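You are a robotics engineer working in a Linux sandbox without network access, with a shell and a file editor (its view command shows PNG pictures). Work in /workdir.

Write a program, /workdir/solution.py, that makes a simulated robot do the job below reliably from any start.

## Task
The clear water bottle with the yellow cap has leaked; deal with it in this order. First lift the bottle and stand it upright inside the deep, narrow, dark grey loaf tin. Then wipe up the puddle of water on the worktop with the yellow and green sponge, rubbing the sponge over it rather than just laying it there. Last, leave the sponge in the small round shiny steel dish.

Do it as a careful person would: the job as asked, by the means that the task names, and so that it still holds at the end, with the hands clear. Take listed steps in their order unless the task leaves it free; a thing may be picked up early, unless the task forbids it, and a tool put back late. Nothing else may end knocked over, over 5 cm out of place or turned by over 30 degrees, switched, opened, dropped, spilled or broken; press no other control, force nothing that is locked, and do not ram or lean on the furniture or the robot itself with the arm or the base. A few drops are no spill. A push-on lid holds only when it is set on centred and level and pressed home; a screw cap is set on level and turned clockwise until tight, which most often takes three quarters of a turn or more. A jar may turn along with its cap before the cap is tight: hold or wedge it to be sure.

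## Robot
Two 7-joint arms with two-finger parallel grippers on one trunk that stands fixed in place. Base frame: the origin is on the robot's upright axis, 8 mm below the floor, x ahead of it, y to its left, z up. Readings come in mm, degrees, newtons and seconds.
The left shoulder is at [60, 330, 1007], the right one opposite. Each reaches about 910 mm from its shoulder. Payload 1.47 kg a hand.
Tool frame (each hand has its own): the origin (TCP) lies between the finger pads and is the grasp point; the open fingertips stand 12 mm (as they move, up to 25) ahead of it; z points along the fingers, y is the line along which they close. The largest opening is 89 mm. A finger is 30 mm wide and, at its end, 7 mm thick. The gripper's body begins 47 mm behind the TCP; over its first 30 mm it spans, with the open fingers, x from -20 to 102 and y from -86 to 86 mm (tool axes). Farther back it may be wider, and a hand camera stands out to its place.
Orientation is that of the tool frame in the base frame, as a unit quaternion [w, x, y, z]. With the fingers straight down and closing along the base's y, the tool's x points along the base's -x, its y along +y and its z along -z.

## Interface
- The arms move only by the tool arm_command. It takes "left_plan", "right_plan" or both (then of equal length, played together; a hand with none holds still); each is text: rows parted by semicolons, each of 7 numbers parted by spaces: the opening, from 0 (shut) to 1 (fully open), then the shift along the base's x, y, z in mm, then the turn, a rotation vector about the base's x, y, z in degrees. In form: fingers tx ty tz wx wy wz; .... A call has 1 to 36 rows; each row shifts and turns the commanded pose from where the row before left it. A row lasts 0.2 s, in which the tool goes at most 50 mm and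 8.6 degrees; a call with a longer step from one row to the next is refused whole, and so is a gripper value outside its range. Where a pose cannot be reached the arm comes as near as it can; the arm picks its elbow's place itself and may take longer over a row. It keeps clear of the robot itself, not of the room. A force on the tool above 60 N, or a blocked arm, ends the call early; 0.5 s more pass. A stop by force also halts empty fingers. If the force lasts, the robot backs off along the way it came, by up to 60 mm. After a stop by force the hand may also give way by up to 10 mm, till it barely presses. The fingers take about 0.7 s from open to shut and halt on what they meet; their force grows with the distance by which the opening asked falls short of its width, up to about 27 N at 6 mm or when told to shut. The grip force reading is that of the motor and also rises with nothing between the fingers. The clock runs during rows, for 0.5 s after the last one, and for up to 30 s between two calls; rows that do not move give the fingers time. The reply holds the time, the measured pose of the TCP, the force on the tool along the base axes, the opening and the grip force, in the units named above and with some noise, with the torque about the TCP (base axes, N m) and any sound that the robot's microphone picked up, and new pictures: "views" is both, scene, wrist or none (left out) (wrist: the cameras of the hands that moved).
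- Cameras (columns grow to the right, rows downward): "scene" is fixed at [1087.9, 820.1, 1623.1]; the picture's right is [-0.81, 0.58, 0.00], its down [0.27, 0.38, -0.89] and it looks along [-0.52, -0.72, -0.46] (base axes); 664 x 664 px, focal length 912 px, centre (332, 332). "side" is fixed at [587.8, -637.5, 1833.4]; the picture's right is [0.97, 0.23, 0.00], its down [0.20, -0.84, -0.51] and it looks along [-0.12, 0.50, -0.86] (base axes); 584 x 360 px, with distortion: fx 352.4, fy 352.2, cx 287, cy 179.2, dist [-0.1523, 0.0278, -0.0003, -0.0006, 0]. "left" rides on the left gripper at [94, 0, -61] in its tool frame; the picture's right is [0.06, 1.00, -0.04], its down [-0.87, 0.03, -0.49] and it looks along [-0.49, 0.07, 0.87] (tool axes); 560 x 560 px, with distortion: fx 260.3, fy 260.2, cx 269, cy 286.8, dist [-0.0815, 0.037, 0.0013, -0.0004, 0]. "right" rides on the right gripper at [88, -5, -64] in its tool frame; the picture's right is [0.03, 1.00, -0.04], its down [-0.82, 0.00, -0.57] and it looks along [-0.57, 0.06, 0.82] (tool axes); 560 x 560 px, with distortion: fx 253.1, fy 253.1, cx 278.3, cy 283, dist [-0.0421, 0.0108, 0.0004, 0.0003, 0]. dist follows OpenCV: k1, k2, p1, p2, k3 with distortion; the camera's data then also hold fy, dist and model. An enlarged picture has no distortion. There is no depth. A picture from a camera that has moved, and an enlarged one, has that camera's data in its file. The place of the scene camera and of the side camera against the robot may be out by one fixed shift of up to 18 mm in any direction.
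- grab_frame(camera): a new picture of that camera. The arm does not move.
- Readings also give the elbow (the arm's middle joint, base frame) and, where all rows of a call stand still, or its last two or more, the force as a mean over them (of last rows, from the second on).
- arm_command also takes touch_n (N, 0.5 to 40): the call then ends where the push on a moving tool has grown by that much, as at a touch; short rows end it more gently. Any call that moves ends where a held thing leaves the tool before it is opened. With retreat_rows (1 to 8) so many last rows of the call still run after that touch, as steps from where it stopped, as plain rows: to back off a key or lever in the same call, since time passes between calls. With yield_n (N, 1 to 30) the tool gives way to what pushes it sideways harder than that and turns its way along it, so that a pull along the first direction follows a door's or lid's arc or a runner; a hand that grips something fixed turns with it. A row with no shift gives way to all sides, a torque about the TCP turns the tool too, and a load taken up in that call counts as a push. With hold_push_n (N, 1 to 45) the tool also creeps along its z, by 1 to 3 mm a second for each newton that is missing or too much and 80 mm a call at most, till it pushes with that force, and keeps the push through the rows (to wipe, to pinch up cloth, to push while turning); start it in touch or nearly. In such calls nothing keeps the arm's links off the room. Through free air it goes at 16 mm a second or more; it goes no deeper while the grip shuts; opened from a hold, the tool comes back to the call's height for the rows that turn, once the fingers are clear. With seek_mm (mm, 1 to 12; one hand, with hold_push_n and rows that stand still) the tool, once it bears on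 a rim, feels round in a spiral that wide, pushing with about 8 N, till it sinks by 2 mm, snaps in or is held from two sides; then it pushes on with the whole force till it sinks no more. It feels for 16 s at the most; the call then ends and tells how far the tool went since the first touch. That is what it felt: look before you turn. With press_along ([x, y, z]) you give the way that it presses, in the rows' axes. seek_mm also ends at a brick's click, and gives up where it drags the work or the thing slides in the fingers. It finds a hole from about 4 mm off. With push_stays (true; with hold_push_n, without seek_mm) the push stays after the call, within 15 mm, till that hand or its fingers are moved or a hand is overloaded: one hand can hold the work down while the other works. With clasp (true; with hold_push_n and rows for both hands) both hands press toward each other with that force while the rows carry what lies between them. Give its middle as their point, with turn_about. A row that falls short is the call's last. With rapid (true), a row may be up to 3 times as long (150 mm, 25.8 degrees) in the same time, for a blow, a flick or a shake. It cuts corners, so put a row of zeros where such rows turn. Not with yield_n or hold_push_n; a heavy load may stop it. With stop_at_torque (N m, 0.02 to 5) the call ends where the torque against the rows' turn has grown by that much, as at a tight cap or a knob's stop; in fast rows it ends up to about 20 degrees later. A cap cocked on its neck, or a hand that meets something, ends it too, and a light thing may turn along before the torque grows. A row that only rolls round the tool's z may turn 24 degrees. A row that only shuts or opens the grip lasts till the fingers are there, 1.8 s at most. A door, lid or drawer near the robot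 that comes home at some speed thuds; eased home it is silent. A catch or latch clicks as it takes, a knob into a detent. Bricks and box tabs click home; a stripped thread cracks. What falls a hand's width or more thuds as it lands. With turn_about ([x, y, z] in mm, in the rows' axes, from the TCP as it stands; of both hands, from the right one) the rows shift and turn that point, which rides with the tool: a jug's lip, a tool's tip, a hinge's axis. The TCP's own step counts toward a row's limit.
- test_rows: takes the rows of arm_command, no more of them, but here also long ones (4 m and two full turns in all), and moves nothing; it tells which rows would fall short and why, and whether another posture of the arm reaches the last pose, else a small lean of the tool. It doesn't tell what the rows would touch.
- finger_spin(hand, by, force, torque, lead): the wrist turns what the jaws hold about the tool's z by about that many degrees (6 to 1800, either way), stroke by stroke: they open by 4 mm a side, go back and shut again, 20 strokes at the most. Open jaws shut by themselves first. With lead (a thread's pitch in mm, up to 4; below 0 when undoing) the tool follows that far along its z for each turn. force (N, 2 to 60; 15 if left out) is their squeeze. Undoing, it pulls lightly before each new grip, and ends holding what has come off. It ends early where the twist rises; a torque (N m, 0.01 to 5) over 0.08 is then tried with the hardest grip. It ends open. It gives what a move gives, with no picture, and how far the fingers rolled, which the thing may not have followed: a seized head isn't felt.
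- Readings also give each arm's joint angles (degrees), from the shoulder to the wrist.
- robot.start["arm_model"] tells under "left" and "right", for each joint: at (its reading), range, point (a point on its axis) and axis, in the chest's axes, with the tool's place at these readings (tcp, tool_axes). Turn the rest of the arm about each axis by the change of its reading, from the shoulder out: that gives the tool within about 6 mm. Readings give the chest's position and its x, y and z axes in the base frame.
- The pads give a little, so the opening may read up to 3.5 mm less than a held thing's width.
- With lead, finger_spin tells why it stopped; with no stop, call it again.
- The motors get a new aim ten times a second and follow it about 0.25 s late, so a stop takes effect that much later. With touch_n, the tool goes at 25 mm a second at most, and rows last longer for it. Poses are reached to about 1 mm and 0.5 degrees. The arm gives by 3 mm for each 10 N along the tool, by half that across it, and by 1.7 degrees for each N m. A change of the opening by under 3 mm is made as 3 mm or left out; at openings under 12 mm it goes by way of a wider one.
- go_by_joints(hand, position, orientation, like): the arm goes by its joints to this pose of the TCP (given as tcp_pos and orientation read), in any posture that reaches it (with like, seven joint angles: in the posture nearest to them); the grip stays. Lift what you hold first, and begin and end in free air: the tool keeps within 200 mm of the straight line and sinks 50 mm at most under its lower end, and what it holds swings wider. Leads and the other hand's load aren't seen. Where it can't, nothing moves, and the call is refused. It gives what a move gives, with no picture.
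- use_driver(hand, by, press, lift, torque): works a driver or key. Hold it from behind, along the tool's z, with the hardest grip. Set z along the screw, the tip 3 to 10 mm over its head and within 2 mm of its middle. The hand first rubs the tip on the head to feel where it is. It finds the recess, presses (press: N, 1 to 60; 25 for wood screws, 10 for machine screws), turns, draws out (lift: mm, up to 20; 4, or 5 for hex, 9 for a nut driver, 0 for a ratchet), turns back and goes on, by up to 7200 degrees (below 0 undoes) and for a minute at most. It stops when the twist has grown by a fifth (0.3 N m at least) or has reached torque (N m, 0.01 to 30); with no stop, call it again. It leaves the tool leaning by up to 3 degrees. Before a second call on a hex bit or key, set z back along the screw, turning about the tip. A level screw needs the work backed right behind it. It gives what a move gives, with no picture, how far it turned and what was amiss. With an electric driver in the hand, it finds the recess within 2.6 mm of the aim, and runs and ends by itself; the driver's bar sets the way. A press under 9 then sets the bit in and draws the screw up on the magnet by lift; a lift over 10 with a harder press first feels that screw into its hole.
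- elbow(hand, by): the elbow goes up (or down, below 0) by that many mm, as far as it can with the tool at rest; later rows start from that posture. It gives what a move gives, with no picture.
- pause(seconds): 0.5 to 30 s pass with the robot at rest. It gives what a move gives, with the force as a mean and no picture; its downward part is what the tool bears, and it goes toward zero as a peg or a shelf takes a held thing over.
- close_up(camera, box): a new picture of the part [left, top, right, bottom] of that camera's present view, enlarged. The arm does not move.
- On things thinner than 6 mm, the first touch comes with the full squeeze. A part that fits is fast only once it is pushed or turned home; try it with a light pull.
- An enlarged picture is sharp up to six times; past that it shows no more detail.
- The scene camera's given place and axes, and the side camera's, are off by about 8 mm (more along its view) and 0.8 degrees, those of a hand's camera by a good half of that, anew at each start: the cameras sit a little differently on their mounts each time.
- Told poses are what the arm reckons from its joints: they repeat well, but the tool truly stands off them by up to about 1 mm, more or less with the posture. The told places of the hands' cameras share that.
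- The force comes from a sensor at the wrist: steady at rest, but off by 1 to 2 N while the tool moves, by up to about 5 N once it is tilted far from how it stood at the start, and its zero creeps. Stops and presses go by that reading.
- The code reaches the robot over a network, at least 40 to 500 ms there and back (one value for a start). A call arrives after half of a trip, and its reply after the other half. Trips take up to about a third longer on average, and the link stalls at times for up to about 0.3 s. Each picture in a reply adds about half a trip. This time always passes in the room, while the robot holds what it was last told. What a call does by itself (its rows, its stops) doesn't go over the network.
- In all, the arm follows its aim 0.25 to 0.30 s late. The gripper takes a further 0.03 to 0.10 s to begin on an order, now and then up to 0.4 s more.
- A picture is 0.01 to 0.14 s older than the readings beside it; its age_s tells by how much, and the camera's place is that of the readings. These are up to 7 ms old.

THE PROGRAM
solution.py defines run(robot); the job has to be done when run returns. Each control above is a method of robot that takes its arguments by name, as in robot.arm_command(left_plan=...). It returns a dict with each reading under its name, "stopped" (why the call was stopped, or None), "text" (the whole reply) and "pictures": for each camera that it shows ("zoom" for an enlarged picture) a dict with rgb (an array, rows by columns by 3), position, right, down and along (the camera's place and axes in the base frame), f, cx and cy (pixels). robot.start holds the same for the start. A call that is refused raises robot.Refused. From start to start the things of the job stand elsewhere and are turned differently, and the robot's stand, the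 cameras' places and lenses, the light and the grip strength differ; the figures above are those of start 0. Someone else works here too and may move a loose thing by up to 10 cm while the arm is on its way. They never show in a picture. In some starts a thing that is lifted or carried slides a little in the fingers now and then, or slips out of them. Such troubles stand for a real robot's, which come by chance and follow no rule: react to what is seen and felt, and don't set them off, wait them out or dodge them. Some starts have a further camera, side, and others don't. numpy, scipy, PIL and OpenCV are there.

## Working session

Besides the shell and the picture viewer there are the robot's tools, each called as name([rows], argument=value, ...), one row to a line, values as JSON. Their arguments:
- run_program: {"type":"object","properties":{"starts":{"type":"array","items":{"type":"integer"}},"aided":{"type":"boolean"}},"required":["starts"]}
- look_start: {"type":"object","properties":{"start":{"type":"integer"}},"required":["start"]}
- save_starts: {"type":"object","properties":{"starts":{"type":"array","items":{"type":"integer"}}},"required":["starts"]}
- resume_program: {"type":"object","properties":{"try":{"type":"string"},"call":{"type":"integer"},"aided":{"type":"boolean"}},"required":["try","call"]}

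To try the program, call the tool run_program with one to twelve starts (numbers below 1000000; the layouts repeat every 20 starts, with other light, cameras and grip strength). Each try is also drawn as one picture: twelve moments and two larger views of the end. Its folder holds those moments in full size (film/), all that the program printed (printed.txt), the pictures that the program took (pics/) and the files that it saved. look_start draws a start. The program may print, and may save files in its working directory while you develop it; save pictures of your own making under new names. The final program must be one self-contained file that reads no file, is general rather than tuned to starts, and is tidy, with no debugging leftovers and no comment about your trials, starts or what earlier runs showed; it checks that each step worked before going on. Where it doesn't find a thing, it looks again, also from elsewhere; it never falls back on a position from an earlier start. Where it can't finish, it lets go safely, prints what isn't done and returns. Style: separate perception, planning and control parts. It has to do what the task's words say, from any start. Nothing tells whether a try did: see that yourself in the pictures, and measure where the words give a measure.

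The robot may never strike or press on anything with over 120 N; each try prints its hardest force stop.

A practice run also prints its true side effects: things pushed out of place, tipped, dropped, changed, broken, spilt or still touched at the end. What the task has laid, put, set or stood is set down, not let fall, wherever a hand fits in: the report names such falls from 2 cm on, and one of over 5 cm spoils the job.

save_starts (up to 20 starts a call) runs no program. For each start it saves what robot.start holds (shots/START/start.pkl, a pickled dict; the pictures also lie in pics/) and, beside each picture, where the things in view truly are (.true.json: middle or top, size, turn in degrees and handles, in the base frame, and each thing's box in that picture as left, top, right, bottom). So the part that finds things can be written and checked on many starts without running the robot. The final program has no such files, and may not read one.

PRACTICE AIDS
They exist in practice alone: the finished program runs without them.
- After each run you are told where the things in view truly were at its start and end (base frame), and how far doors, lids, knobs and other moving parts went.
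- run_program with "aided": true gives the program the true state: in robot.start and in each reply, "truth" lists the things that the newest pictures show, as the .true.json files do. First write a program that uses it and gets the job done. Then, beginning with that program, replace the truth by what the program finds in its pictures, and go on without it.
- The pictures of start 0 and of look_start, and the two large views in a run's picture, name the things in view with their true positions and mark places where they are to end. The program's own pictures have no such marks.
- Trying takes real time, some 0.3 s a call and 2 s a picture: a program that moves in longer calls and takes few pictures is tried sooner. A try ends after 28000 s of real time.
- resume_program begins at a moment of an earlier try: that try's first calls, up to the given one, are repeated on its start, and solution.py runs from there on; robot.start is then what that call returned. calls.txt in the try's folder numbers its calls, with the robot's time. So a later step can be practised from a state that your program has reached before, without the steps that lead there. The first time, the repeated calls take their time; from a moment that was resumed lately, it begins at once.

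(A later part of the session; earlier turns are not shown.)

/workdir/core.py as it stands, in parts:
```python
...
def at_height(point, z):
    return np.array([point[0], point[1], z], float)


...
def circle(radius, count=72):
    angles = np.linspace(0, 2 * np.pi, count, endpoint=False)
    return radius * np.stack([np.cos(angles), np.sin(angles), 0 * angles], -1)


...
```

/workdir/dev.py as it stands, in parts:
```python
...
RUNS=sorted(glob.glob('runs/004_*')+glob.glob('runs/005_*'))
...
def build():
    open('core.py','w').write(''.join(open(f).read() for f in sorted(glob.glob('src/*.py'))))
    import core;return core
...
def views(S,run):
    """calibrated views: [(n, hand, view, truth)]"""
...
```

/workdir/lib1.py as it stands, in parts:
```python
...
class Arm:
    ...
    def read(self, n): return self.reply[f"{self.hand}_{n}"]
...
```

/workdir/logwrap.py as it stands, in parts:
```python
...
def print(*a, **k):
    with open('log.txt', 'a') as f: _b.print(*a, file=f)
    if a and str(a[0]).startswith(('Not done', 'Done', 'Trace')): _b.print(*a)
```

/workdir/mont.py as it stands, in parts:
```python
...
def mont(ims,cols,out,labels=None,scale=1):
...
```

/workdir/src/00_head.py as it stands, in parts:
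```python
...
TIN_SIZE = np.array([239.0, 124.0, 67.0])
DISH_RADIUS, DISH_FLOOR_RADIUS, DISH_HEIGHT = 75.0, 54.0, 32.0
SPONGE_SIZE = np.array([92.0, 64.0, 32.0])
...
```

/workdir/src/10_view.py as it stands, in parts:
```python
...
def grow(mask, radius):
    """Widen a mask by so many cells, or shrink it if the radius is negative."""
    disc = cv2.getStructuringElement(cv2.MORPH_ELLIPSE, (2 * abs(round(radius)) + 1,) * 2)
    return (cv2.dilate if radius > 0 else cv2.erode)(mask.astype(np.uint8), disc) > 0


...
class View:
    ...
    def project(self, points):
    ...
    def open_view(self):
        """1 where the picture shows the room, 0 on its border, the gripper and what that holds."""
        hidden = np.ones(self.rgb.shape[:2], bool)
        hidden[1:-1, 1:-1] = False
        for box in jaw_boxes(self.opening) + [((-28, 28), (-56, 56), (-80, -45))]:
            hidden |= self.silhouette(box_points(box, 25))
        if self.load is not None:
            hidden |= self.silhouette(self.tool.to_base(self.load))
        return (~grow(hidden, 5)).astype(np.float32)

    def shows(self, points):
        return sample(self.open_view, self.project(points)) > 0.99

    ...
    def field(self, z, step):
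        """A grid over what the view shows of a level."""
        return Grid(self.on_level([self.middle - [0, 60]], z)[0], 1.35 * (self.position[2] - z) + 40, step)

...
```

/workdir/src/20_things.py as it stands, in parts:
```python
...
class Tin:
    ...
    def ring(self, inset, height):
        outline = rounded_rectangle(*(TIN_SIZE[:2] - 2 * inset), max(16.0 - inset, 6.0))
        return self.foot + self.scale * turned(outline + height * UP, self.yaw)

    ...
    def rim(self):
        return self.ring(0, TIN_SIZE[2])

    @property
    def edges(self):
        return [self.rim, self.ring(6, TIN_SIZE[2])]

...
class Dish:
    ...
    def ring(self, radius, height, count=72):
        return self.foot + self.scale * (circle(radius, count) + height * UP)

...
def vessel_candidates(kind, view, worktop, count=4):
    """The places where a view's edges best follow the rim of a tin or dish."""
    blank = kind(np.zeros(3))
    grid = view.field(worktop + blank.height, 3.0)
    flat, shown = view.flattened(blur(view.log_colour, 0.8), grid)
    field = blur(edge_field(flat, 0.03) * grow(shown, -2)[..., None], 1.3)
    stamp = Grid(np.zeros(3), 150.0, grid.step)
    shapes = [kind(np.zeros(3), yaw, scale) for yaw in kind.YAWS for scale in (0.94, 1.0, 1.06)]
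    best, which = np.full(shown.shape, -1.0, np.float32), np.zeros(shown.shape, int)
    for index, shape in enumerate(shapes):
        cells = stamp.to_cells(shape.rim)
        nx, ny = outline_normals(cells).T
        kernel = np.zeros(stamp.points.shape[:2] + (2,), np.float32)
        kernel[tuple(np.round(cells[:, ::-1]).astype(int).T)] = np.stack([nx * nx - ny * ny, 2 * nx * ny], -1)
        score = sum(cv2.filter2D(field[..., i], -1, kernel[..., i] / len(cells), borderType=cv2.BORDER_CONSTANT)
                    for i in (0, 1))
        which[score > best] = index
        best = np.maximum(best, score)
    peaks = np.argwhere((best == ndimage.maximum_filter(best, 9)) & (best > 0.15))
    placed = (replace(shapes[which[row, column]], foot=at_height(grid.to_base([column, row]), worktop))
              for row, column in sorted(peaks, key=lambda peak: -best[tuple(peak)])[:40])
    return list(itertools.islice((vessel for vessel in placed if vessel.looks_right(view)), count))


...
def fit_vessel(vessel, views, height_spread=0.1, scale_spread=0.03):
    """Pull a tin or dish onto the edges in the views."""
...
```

View /workdir/v/dish.png

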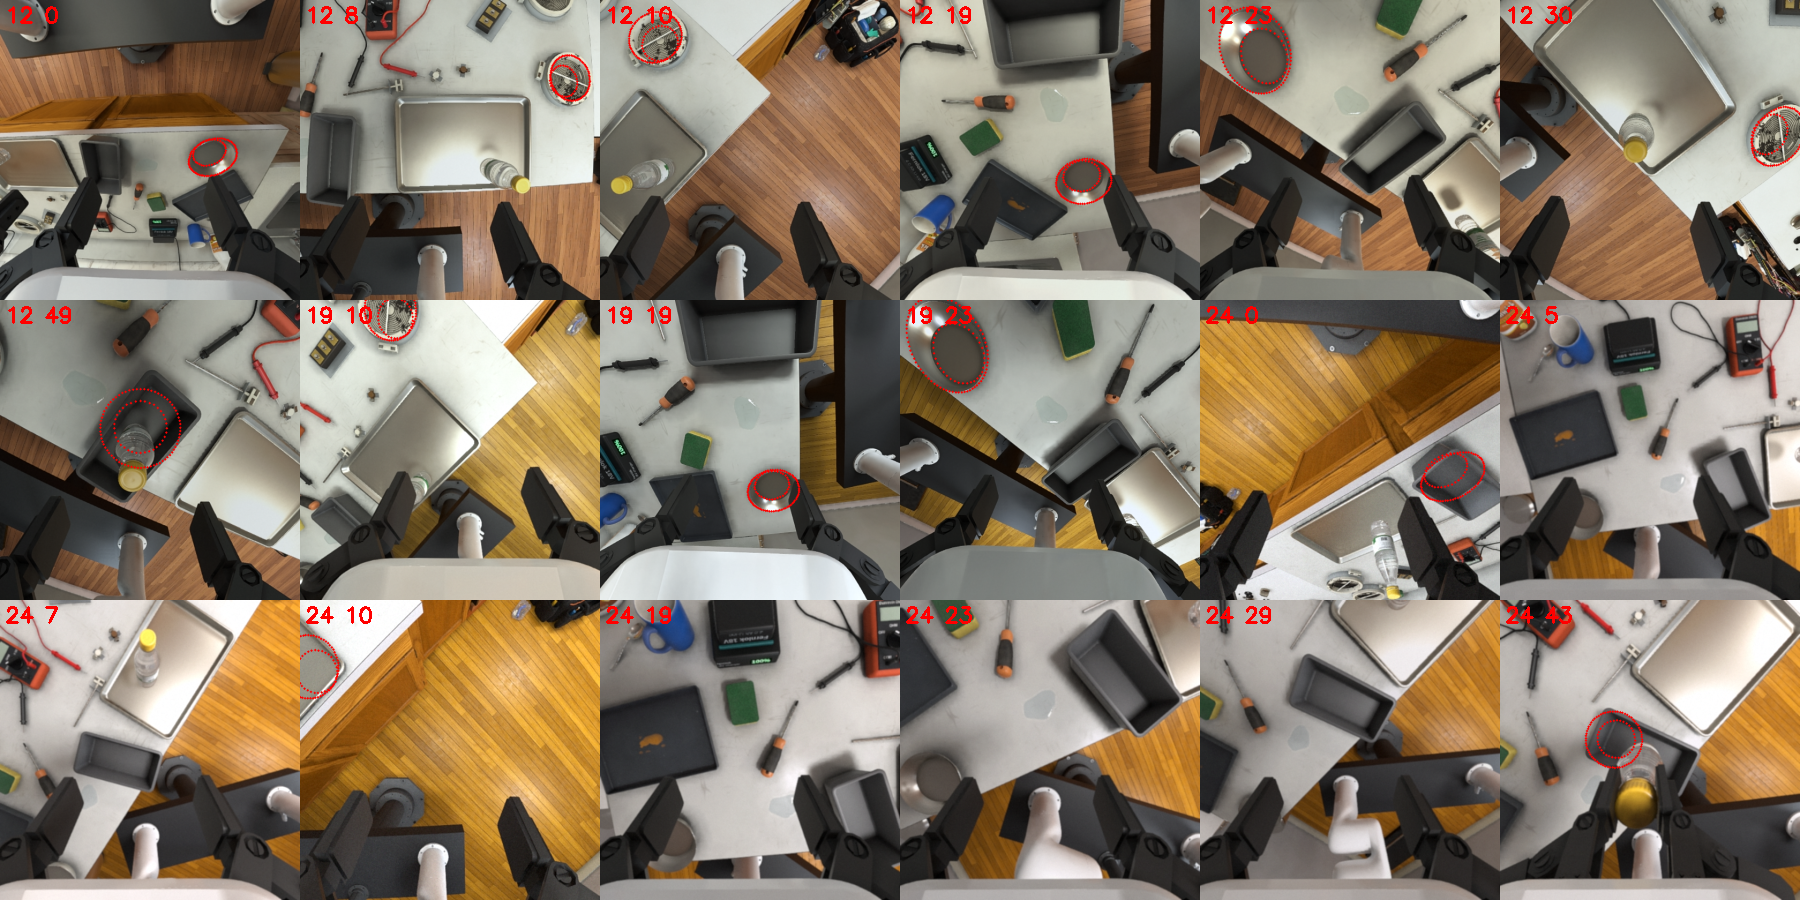

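View /workdir/v/tin.png

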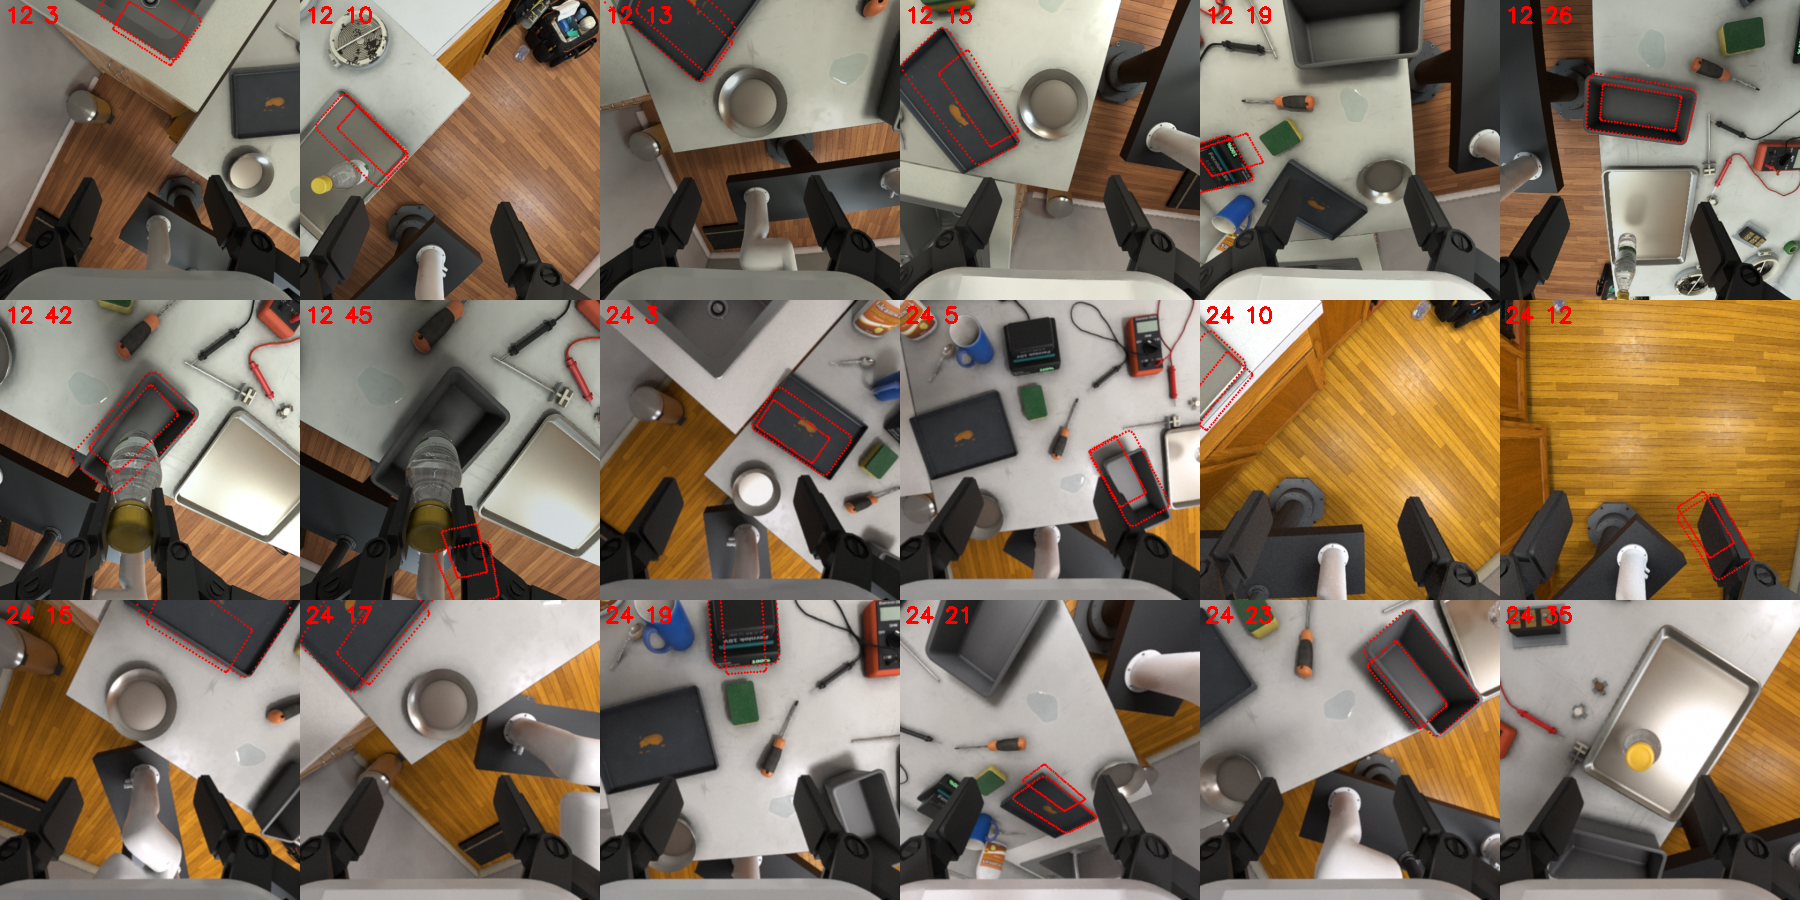

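View /workdir/v/cap.png

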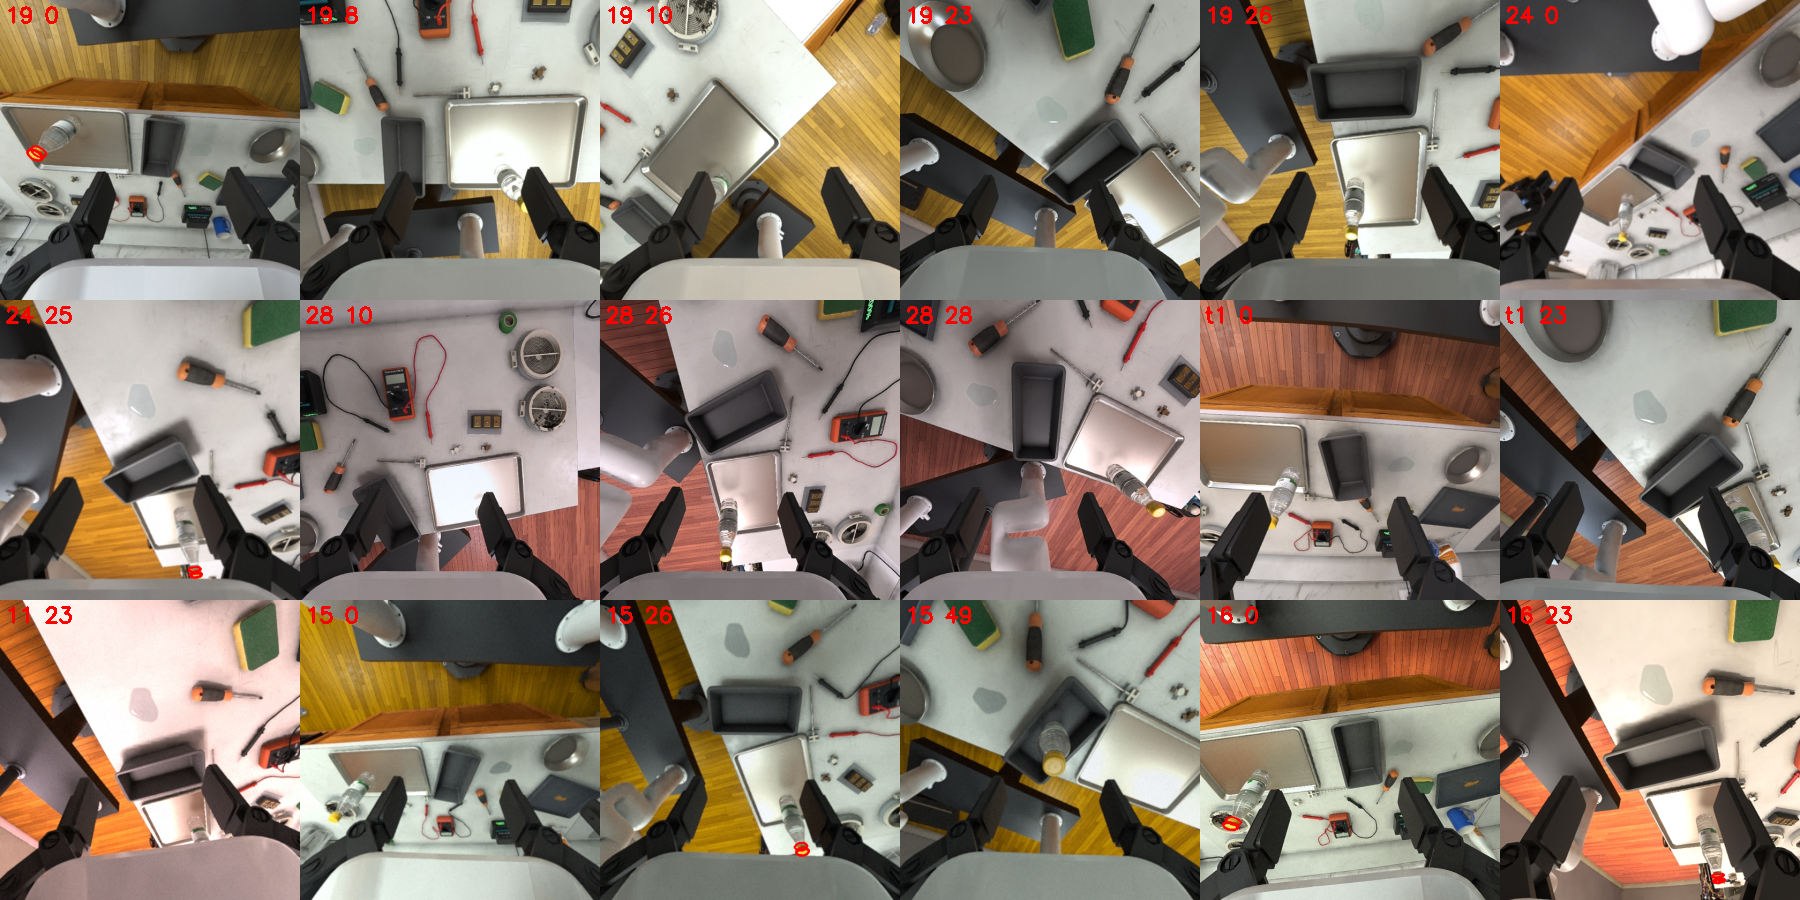

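```bash
cd /workdir && cat o1 o2; head -c 3000 o3; tail -6 o3; head -c 2500 o4; tail -6 o4; cat mont.py
```

```text
start19 0 r vis 1.00 [-22.   35.3  24.    0.   -0.3   0. ]
start19 8 r vis 1.00 missed
start19 10 r vis 1.00 missed
start19 23 l vis 1.00 missed
start19 26 r vis 1.00 missed
start24 0 l vis 1.00 missed
start24 25 l vis 1.00 [-16.   16.4   3.9   0.    1.2   0. ]
start28 10 r vis 1.00 missed
start28 26 r vis 1.00 missed
start28 28 r vis 1.00 missed
_start1 0 r vis 1.00 missed
_start1 23 l vis 1.00 missed
start11 23 l vis 1.00 missed
start15 0 r vis 1.00 missed
start15 26 r vis 1.00 [-7.3 39.8 19.8  0.  -1.9  0. ]
start15 49 r vis 1.00 missed
start16 0 r vis 1.00 [-42.6  36.4  23.8   0.    1.2   0. ]
start16 23 l vis 1.00 [-1.3 29.9  4.1  0.   1.   0. ]
start16 26 r vis 1.00 [-6.1 24.2 10.6  0.   1.1  0. ]
_start2 8 r vis 1.00 missed
_start2 10 r vis 1.00 [-10.6 -31.8  36.    0.   -4.    0. ]
_start2 26 r vis 1.00 missed
_start2 28 r vis 1.00 missed
_start3 0 r vis 1.00 missed
_start3 10 r vis 1.00 [ -9.8 -24.6  32.3   0.   -0.3   0. ]
_start3 26 r vis 1.00 missed
start30 0 r vis 1.00 [-20.8  19.2  15.3   0.    0.7   0. ]
start30 10 r vis 1.00 [-10.3 -47.2  36.4   0.    0.8   0. ]
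start40 26 r vis 1.00 [ 1.  20.8 10.   0.   0.7  0. ]
_start5 0 r vis 1.00 missed
_start5 23 l vis 1.00 [ 0.3 29.4  1.4  0.   2.7  0. ]
_start6 0 r vis 1.00 [-28.1  18.9  14.2   0.   -2.5   0. ]
_start6 10 r vis 1.00 [-19.  -37.3  31.3   0.   -2.4   0. ]
_start6 23 l vis 1.00 missed
_start6 26 r vis 1.00 [-3.1 21.5 10.3  0.  -2.5  0. ]
_start7 10 r vis 1.00 missed
_start7 26 r vis 1.00 missed
_start7 28 r vis 1.00 missed
_start9 26 r vis 1.00 missed
_start9 28 r vis 1.00 missed
cap 79 s/view 0.05 
mean [ 0.7  0.2 -0.1  0.   0.2  0. ] 
std [2.8 3.9 7.6 0.  2.5 0. ] 
min [ -7.5 -16.  -17.9   0.   -4.2   0. ] 
max [ 7.3 14.2 19.1  0.   3.7  0. ]
start12 0 r vis 1.00 missed
start24 21 l vis 1.00 missed
start28 0 r vis 1.00 missed
start28 0 l vis 1.00 missed
start28 16 r vis 1.00 missed
start28 24 r vis 1.00 missed
_start1 0 r vis 1.00 missed
start11 0 r vis 1.00 missed
start11 19 l vis 1.00 missed
start15 0 r vis 1.00 missed
start16 0 r vis 1.00 missed
_start2 0 r vis 1.00 missed
_start3 0 r vis 1.00 missed
start30 0 r vis 1.00 missed
start30 0 l vis 1.00 missed
start40 0 r vis 1.00 missed
_start5 0 r vis 1.00 missed
_start7 0 r vis 1.00 missed
_start9 0 r vis 1.00 missed
sponge 75 s/view 0.15 
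mean [ 0.1  0.5 -0.  -0.1 91.7 62.9 31.9] 
std [0.9 1.  0.  0.6 1.3 0.9 0.1] 
min [-1.9 -2.4 -0.1 -1.8 87.8 59.7 31.8] 
max [ 2.4  2.8  0.   1.6 94.1 64.2 32. ]
start12 0 l vis 1.00 [-7.3  0.1 -0.  -0.   4.9 79.3]
start12 8 r vis 0.00 [  227.8 -1046.7    -0.     -0.     -7.3    88.9]
start12 10 r vis 0.00 [  230.8 -1041.7    -0.     -0.     -1.1    81.7]
start12 19 l vis 1.00 [ 6.6 -4.6  0.  -0.   2.8 65.9]
start12 23 l vis 1.00 [ 4.4 -4.8 -0.  -0.   4.8 68.6]
start12 30 r vis 0.00 [  215.3 -1038.6     0.     -0.      0.5    75.5]
start12 49 r vis 0.00 [  30.1 -365.    -0.    -0.     3.9   62.9]
start19 10 r vis 0.66 [  215.6 -1045.     -0.      0.     -6.1    83.5]
start19 19 l vis 1.00 [ 4.8 -5.7 -0.   0.   4.7 72.7]
start19 23 l vis 0.94 [ 4.4 -5.2 -0.   0.   5.5 70.7]
start24 0 r vis 0.00 [ 344.2 -352.1    0.    -0.     1.    73.9]
start24 5 l vis 1.00 missed
start24 7 l vis 0.80 missed
start24 10 r vis 0.00 [ 617.7 -696.7    0.    -0.     0.1   74.9]
start24 19 l vis 1.00 missed
start24 23 l vis 0.87 missed
start24 29 l vis 1.00 missed
start24 43 l vis 0.72 [ 390.2 -272.1   -0.    -0.    -7.6   64.9]
start28 0 l vis 1.00 [-3.2  6.2  0.  -0.   6.1 84.4]
start28 10 r vis 0.40 [-345.2 -958.7    0.    -0.    -2.7   84.6]
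start28 12 r vis 0.00 [ -203.3 -1059.4    -0.     -0.     -8.1    79.5]
start28 18 r vis 0.86 [ 28.4 -19.3   0.   -0.   -5.8  77.4]
start28 20 r vis 1.00 [ 0.6 -6.2 -0.  -0.   4.7 74.8]
start28 28 r vis 0.53 [ -5.8 -17.8   0.   -0.    6.6  68.1]
start28 30 r vis 0.00 [-357.9 -923.2   -0.    -0.    -6.9   75.1]
start28 32 r vis 0.85 missed
start28 49 r vis 0.33 [-157.  -321.1    0.    -0.     0.4   65.5]
_start1 0 l vis 1.00 [-7.2  3.2 -0.   0.   5.7 86. ]
_start1 8 r vis 0.00 [  240.6 -1048.3    -0.      0.     -0.3    71.4]
_start1 10 r vis 0.00 [ -32.1 -502.1    0.     0.    -6.2   69.7]
_start1 26 r vis 0.00 [  -8.3 -399.7    0.     0.    -4.6   63. ]
start11 8 r vis 0.00 [  156.3 -1085.8    -0.      0.     -8.1    89.5]
start11 10 r vis 0.00 [  140.2 -1089.1     0.      0.     -3.8    76. ]
start11 17 l vis 1.00 missed
start11 19 l vis 1.00 [13.7 -9.2 -0.   0.  -6.3 63.5]
start11 21 l vis 0.77 missed
start11 30 r vis 0.00 [  149.  -1080.1     0.      0.     -5.8    72.1]
start11 32 r vis 0.00 [  142.3 -1079.8     0.      0.     -5.1    80.4]
start15 8 r vis 0.00 [ 378.8 -983.2   -0.    -0.    -0.4   72.7]
start15 10 r vis 0.00 [ 360.1 -993.6   -0.    -0.     5.    75.8]
start15 26 r vis 0.00 [  83.8 -387.4   -0.    -0.     5.8   70. ]
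start15 28 r vis 0.75 [  6.7 -11.4   0.   -0.    8.7  78.7]
start15 30 r vis 0.00 [ 382.  -982.7    0.    -0.    -5.2   75.4]
start15 32 r vis 0.00 [ 375.  -983.3   -0.    -0.    -6.7   76.5]
start15 45 r vis 0.26 [ 327.  -578.5   -0.    -0.    -0.7   63.4]
start15 49 r vis 0.44 [ 117.9 -396.6    0.    -0.     7.7   66.2]
start16 0 r vis 0.46 [ -65.8 -486.9   -0.     0.    -6.1   67.2]
start16 3 l vis 1.00 [ -41.  -441.9    0.     0.    -5.8   84.4]
start16 5 l vis 1.00 [ 5.  -3.7 -0.   0.   5.7 74.1]
start16 8 r vis 0.00 [  297.9 -1042.6    -0.      0.     -0.1    79.6]
start16 10 r vis 0.00 [  272.1 -1065.5    -0.      0.     -1.     72.6]
start16 13_start9 49 r vis 0.35 [  37.4 -320.9   -0.    -0.    -0.4   65. ]
dish 109 s/view 0.31 
mean [ 0.9  1.1 -0.   0.   3.1 82. ] 
std [2.3 2.5 0.  0.  2.  9.1] 
min [-5.8 -5.3 -0.  -0.  -2.5 63.9] 
max [ 5.6  5.2  0.  -0.   6.8 98.9]
start12 3 l vis 0.04 [194.3 892.7   0.  -82.6   9.4  80.9]
start12 10 r vis 0.04 [  -1.  -493.5    0.     7.3   -3.2   74.7]
start12 13 l vis 0.20 [177.2 481.1   0.   46.3  -4.1  80.9]
start12 15 l vis 0.00 [175.2 391.8  -0.  -43.7   6.5  69.3]
start12 19 l vis 0.79 [453.1 194.4  -0.   10.4   6.6  95.2]
start12 26 r vis 0.96 [ 4.8  4.6  0.  -0.5 -3.9 83.4]
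start12 42 r vis 0.65 [ 0.2 12.8  0.  -7.6 -1.7 64. ]
start12 45 r vis 0.68 [-242.3 -228.3    0.    52.3   -1.9   72.3]
start24 3 l vis 0.66 [-214.7  515.4    0.    81.6    7.6   69. ]
start24 5 l vis 1.00 [14.7 44.6 -0.   5.4  6.9 66.9]
start24 10 r vis 0.00 [ 212.4 -351.3   -0.    76.9   -5.5   78.1]
start24 12 r vis 0.00 [-421.3 -959.4    0.   -73.5   -4.7   70.3]
start24 15 l vis 0.57 [-202.9  467.9    0.    81.5   -2.8   90.1]
start24 17 l vis 0.00 [-227.3  483.4    0.    80.5   -5.2   74. ]
start24 19 l vis 0.88 [197.  508.2  -0.  -18.2   6.4  90.7]
start24 21 l vis 0.56 [-174.9  430.7   -0.    81.1    6.4   69.1]
start24 23 l vis 1.00 [-2.4  6.   0.  -0.1 -2.9 81.4]
start24 35 l vis 0.96 missed
start24 37 l vis 0.72 missed
start24 40 l vis 0.76 [  57.4 -144.3    0.    15.     1.    68.8]
_start1 3 l vis 0.03 [173.8 927.6   0.   77.3   4.7  83.4]
_start1 10 r vis 0.12 [  -9.1 -446.8    0.   -12.7   -0.8   66.8]
_start1 13 l vis 0.00 [173.2 472.7   0.   64.6  -2.5  81.5]
_start1 15 l vis 0.00 [-267.9  355.5    0.    78.    11.2   67.2]
_start1 17 l vis 0.82 [  0.5 435.2   0.   77.6   4.   62.8]
_start1 30 r vis 0.74 [ 9.5 -6.7  0.   2.6  3.5 65.5]
_start1 34 r vis 0.89 [ 18.6 -14.    0.   -1.3  10.2  65.6]
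_start1 36 r vis 0.74 missed
_start1 39 r vis 0.82 [ 22.4 -17.8  -0.   -3.5   9.2  68.7]
start15 3 l vis 0.06 [-452.3  719.7    0.    16.8   -7.    72.2]
start15 10 r vis 0.62 [  30.6 -439.4    0.    17.6   -8.2   78.6]
start15 13 l vis 0.01 [ 89.  492.1  -0.   81.3  -8.8  70.8]
start15 15 l vis 0.00 [ 96.3 499.5  -0.   83.4   2.   76.2]
start15 17 l vis 0.76 [18.  69.6  0.  -2.4 -1.2 64.4]
start15 19 l vis 0.61 [153.5 429.7   0.   83.4  -7.   68.8]
start15 23 l vis 1.00 [-9.1  1.1  0.  -0.2 -6.6 92.2]
start15 28 r vis 0.96 [-244.7 -441.4    0.    66.    -8.3   73.8]
start15 34 r vis 0.84 [ -4.7 -46.8  -0.    1.7   3.1  62.4]
start15 36 r vis 0.65 [-157.9 -235.9    0.    88.1   -8.2   75.1]
start15 39 r vis 0.74 [-156.3 -165.9   -0.   -87.3    2.6   72.3]
_start2 3 l vis 0.11 [146.  921.7  -0.  -76.7  -4.2  76.4]
_start2 5 l vis 0.94 [ 26.8  64.6  -0.    2.7 -10.5  76. ]
_start2 8 r vis 1.00 [ 5.8_start7 45 r vis 0.61 [ 5.8  3.9 -0.   0.1 -5.4 93.2]
tin 75 s/view 1.75 
mean [ 0.8  1.5  0.  -0.2 -2.4 86.7] 
std [2.1 1.7 0.  1.3 1.4 7.7] 
min [-4.  -2.9 -0.  -3.  -6.5 64. ] 
max [ 5.   4.8  0.   2.7  2.  98.8]
import cv2,numpy as np,sys
def mont(ims,cols,out,labels=None,scale=1):
    h=max(i.shape[0] for i in ims);w=max(i.shape[1] for i in ims)
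    rows=(len(ims)+cols-1)//cols
    M=np.zeros((rows*h,cols*w,3),np.uint8)
    for k,i in enumerate(ims):
        i=i.copy()
        if i.ndim==2:i=cv2.cvtColor(i,cv2.COLOR_GRAY2BGR)
        if labels: cv2.putText(i,str(labels[k]),(5,22),0,0.7,(0,0,255),2)
        M[k//cols*h:k//cols*h+i.shape[0],k%cols*w:k%cols*w+i.shape[1]]=i
    if scale!=1:M=cv2.resize(M,None,fx=scale,fy=scale,interpolation=cv2.INTER_AREA)
    cv2.imwrite(out,M)
```

```bash
cd /workdir && export OMP_NUM_THREADS=1 OPENBLAS_NUM_THREADS=1 && sed -i 's/hidden |= self.silhouette(box_points(box, 25))/hidden |= self.silhouette(self.tool.to_base(box_points(box, 25)))/' src/10_view.py && cat > t_shape.py <<'E'
from dev import *
S=build()
ims=[];lab=[]
for run,ns in (('runs/004_start12',(13,19,23,26,28,42)),('runs/005_start15',(15,19,23,26,28,5))):
  for n,h,v,T in views(S,run):
    if n not in ns: continue
    z0=T['loaf tin']['foot_top_z'][0]
    for K,t in ((S.Tin,T['loaf tin']),(S.Dish,T['steel parts dish'])):
        o=K(S.at_height(t['centre'],z0),t['yaw'],t['size'][0]/(239 if K is S.Tin else 154))
        if v.shows(o.solid).mean()<0.6: continue
        print(run,n,t['size'],t['foot_top_z'],t['yaw'])
        u=v.project(o.solid);c=(u.max(0)+u.min(0))/2;r=(u.max(0)-u.min(0)).max()*0.6
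        k=450/(2*r);M=np.array([[k,0,-k*(c[0]-r)],[0,k,-k*(c[1]-r)]])
        im=v.rgb[...,::-1].astype(np.float32)/255;im=(im**0.6*255).astype(np.uint8)
        im=cv2.warpAffine(im,M,(450,450),flags=cv2.INTER_CUBIC)
        for q in u: cv2.circle(im,tuple((M@[*q,1]).round().astype(int)),1,(0,0,255),-1)
        ims.append(im);lab.append(f'{run[-2:]} {n}')
mont(ims[:16],4,'v/a.png',lab)
E
rm -f v/a.png; python t_shape.py
```

```text
runs/004_start12 13 [154.0, 150.0, 32.0] [919.0, 951.0] 16.0
runs/004_start12 19 [235.0, 122.0, 66.0] [919.0, 985.0] -8.0
runs/004_start12 19 [154.0, 150.0, 32.0] [919.0, 951.0] 16.0
runs/004_start12 23 [235.0, 122.0, 66.0] [919.0, 985.0] -8.0
runs/004_start12 23 [154.0, 150.0, 32.0] [919.0, 951.0] 16.0
runs/004_start12 26 [235.0, 122.0, 66.0] [919.0, 985.0] -8.0
runs/004_start12 28 [235.0, 122.0, 66.0] [919.0, 985.0] -8.0
runs/004_start12 42 [235.0, 122.0, 66.0] [919.0, 985.0] -8.0
runs/005_start15 5 [245.0, 127.0, 69.0] [917.0, 986.0] -12.0
runs/005_start15 5 [154.0, 150.0, 32.0] [917.0, 949.0] 73.0
runs/005_start15 15 [154.0, 150.0, 32.0] [917.0, 949.0] 73.0
runs/005_start15 19 [245.0, 127.0, 69.0] [917.0, 986.0] -12.0
runs/005_start15 19 [154.0, 150.0, 32.0] [917.0, 949.0] 73.0
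runs/005_start15 23 [245.0, 127.0, 69.0] [917.0, 986.0] -12.0
runs/005_start15 26 [245.0, 127.0, 69.0] [917.0, 986.0] -12.0
runs/005_start15 28 [245.0, 127.0, 69.0] [917.0, 986.0] -12.0
runs/005_start15 28 [154.0, 150.0, 32.0] [917.0, 949.0] 73.0
```

View /workdir/v/a.png

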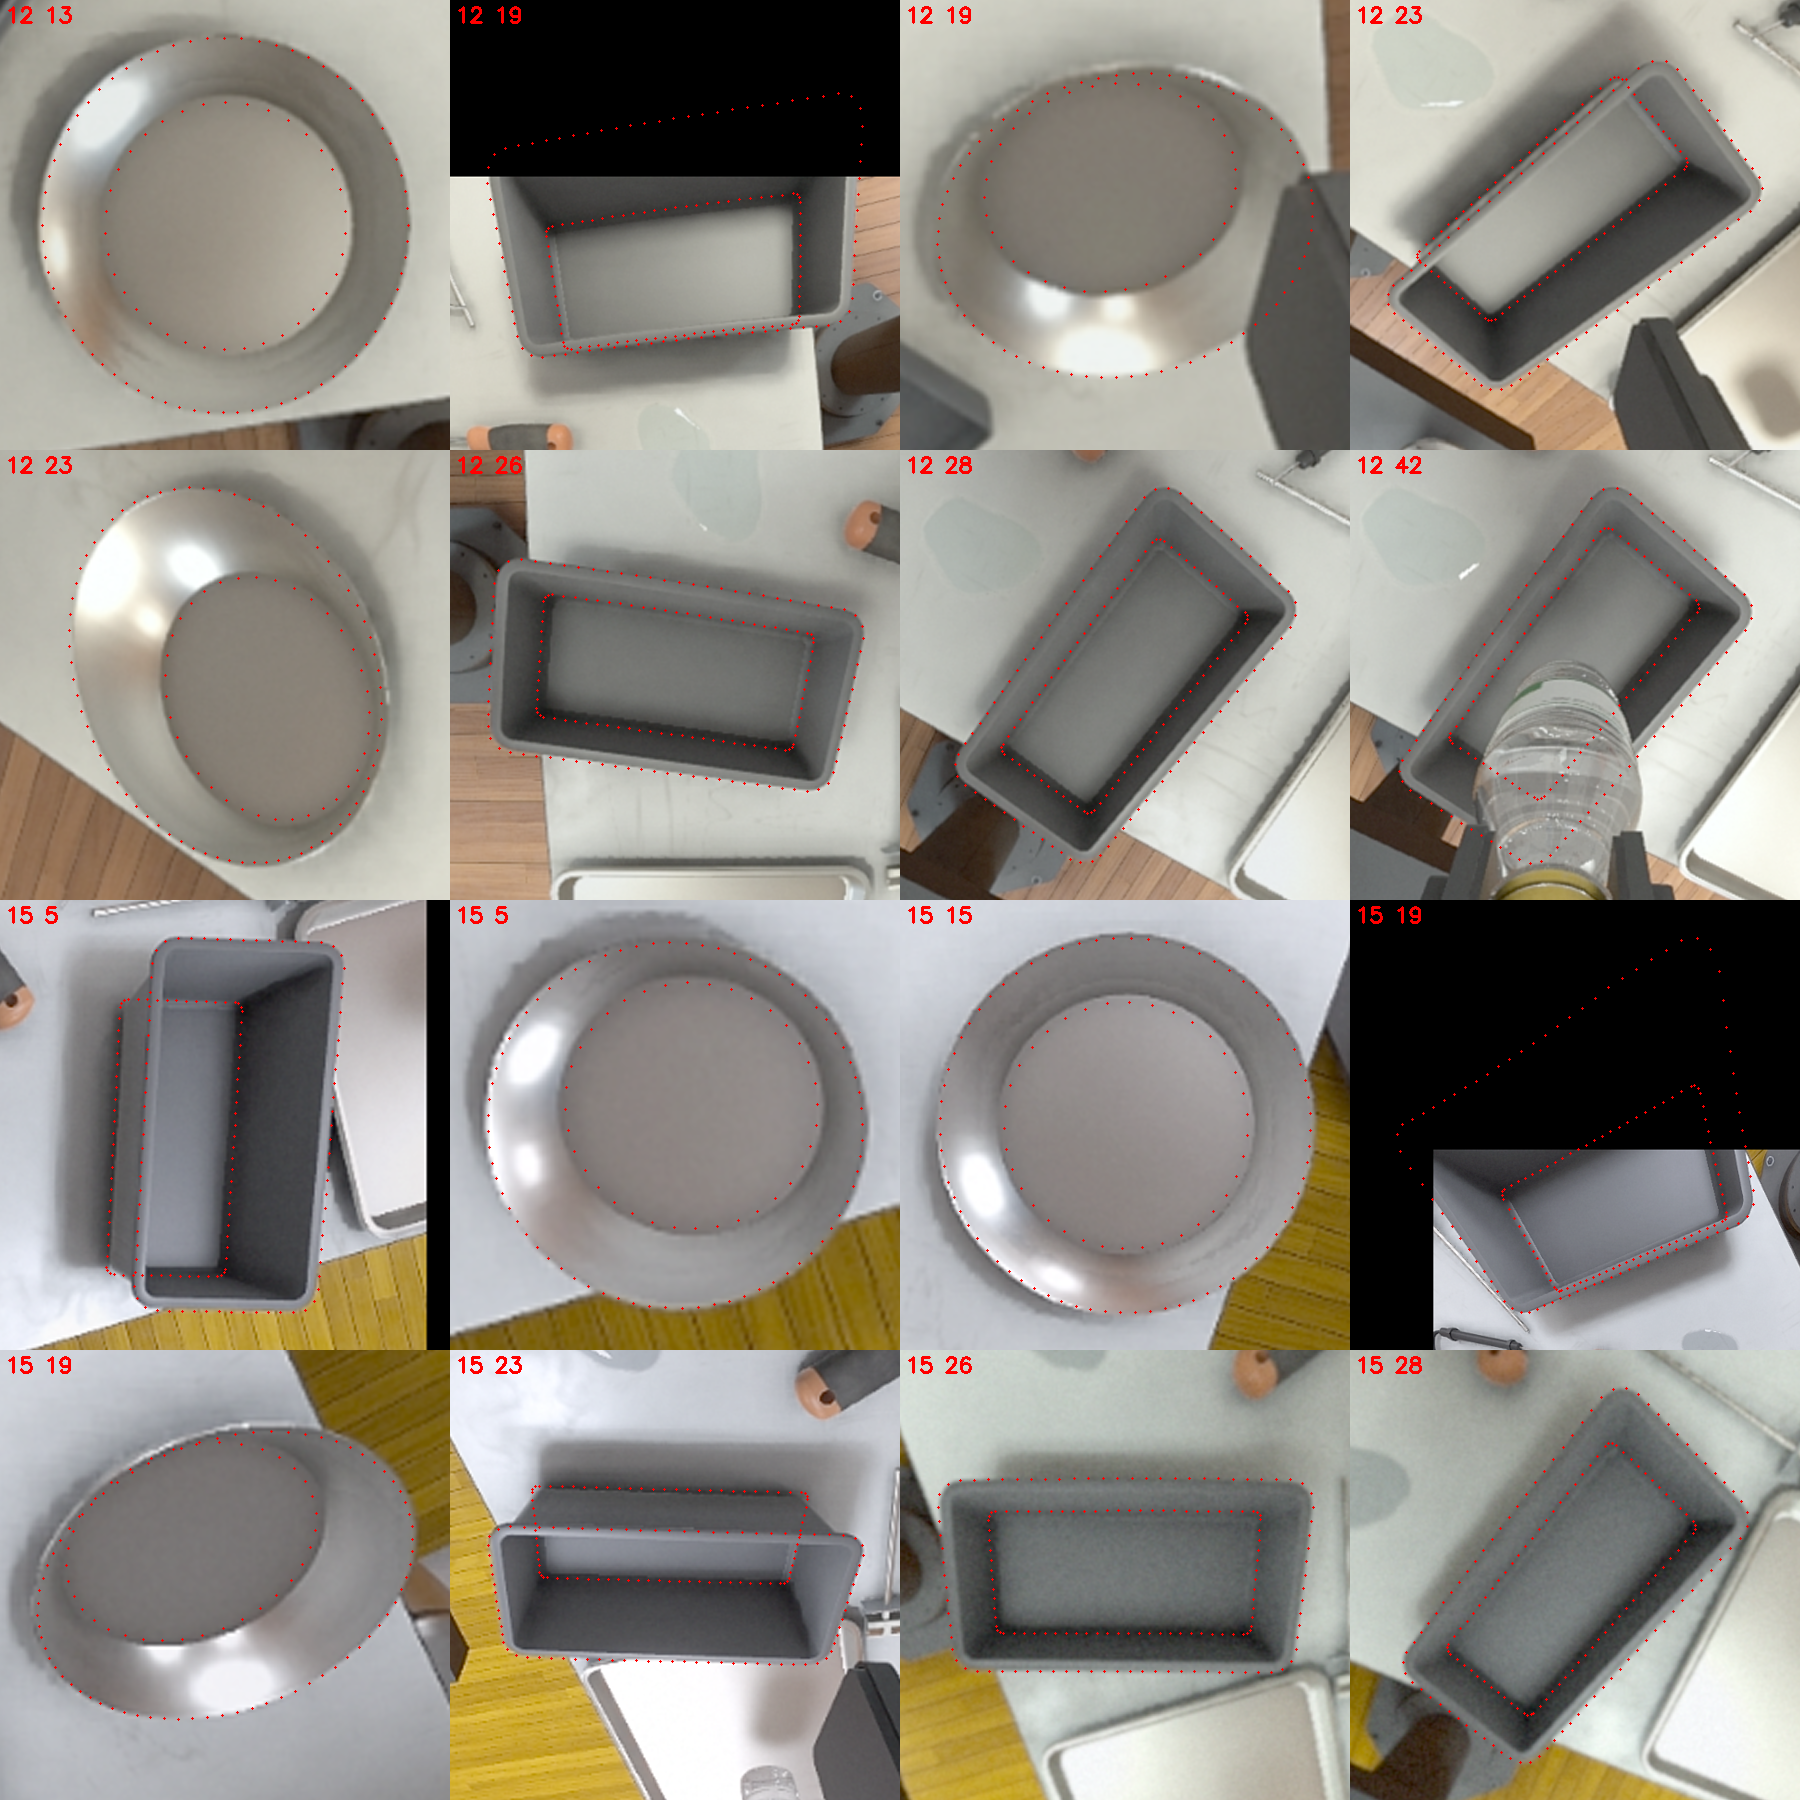

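```bash
cd /workdir && export OMP_NUM_THREADS=1 OPENBLAS_NUM_THREADS=1 && python - <<'E'
import re
s=open('src/00_head.py').read()
s=s.replace("75.0, 54.0, 32.0","75.7, 55.5, 32.0")
open('src/00_head.py','w').write(s)
s=open('src/20_things.py').read()
s=s.replace("""        return self.ring(0, TIN_SIZE[2])

    @property
    def edges(self):
        return [self.rim, self.ring(6, TIN_SIZE[2])]""","""        return self.ring(0.5, TIN_SIZE[2] - 2)

    @property
    def edges(self):
        return [self.rim, self.ring(6.5, TIN_SIZE[2] - 2)]""")
s=s.replace("grid = view.field(worktop + blank.height, 3.0)","grid = view.field(worktop + blank.height, 4.0)")
s=s.replace("grow(shown, -2)[..., None], 1.3)","grow(shown, -1)[..., None], 1.0)")
s=s.replace("for scale in (0.94, 1.0, 1.06)]","for scale in (0.97, 1.03)]")
open('src/20_things.py','w').write(s)
E
cat > t_cand.py <<'E'
from dev import *
import time
S=build();out=[]
for run in RUNS[int(sys.argv[1])::2]:
    for n,h,v,T in views(S,run):
        z0=T['loaf tin']['foot_top_z'][0]
        for K in (S.Tin,S.Dish):
            for c in S.vessel_candidates(K,v,z0,4):
                if v.shows(c.rim).mean()<0.45: continue
                f=S.fit_vessel(c,[v])
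                out.append((run,n,h,K.__name__,f.foot,f.yaw,f.scale))
pickle.dump(out,open(f'cand{sys.argv[1]}.pkl','wb'))
E
python -c "import dev;dev.build()"; time (python t_cand.py 0 & sleep 2; python t_cand.py 1; wait)
```

```text
real	3m15.837s
user	6m9.200s
sys	0m1.330s
```

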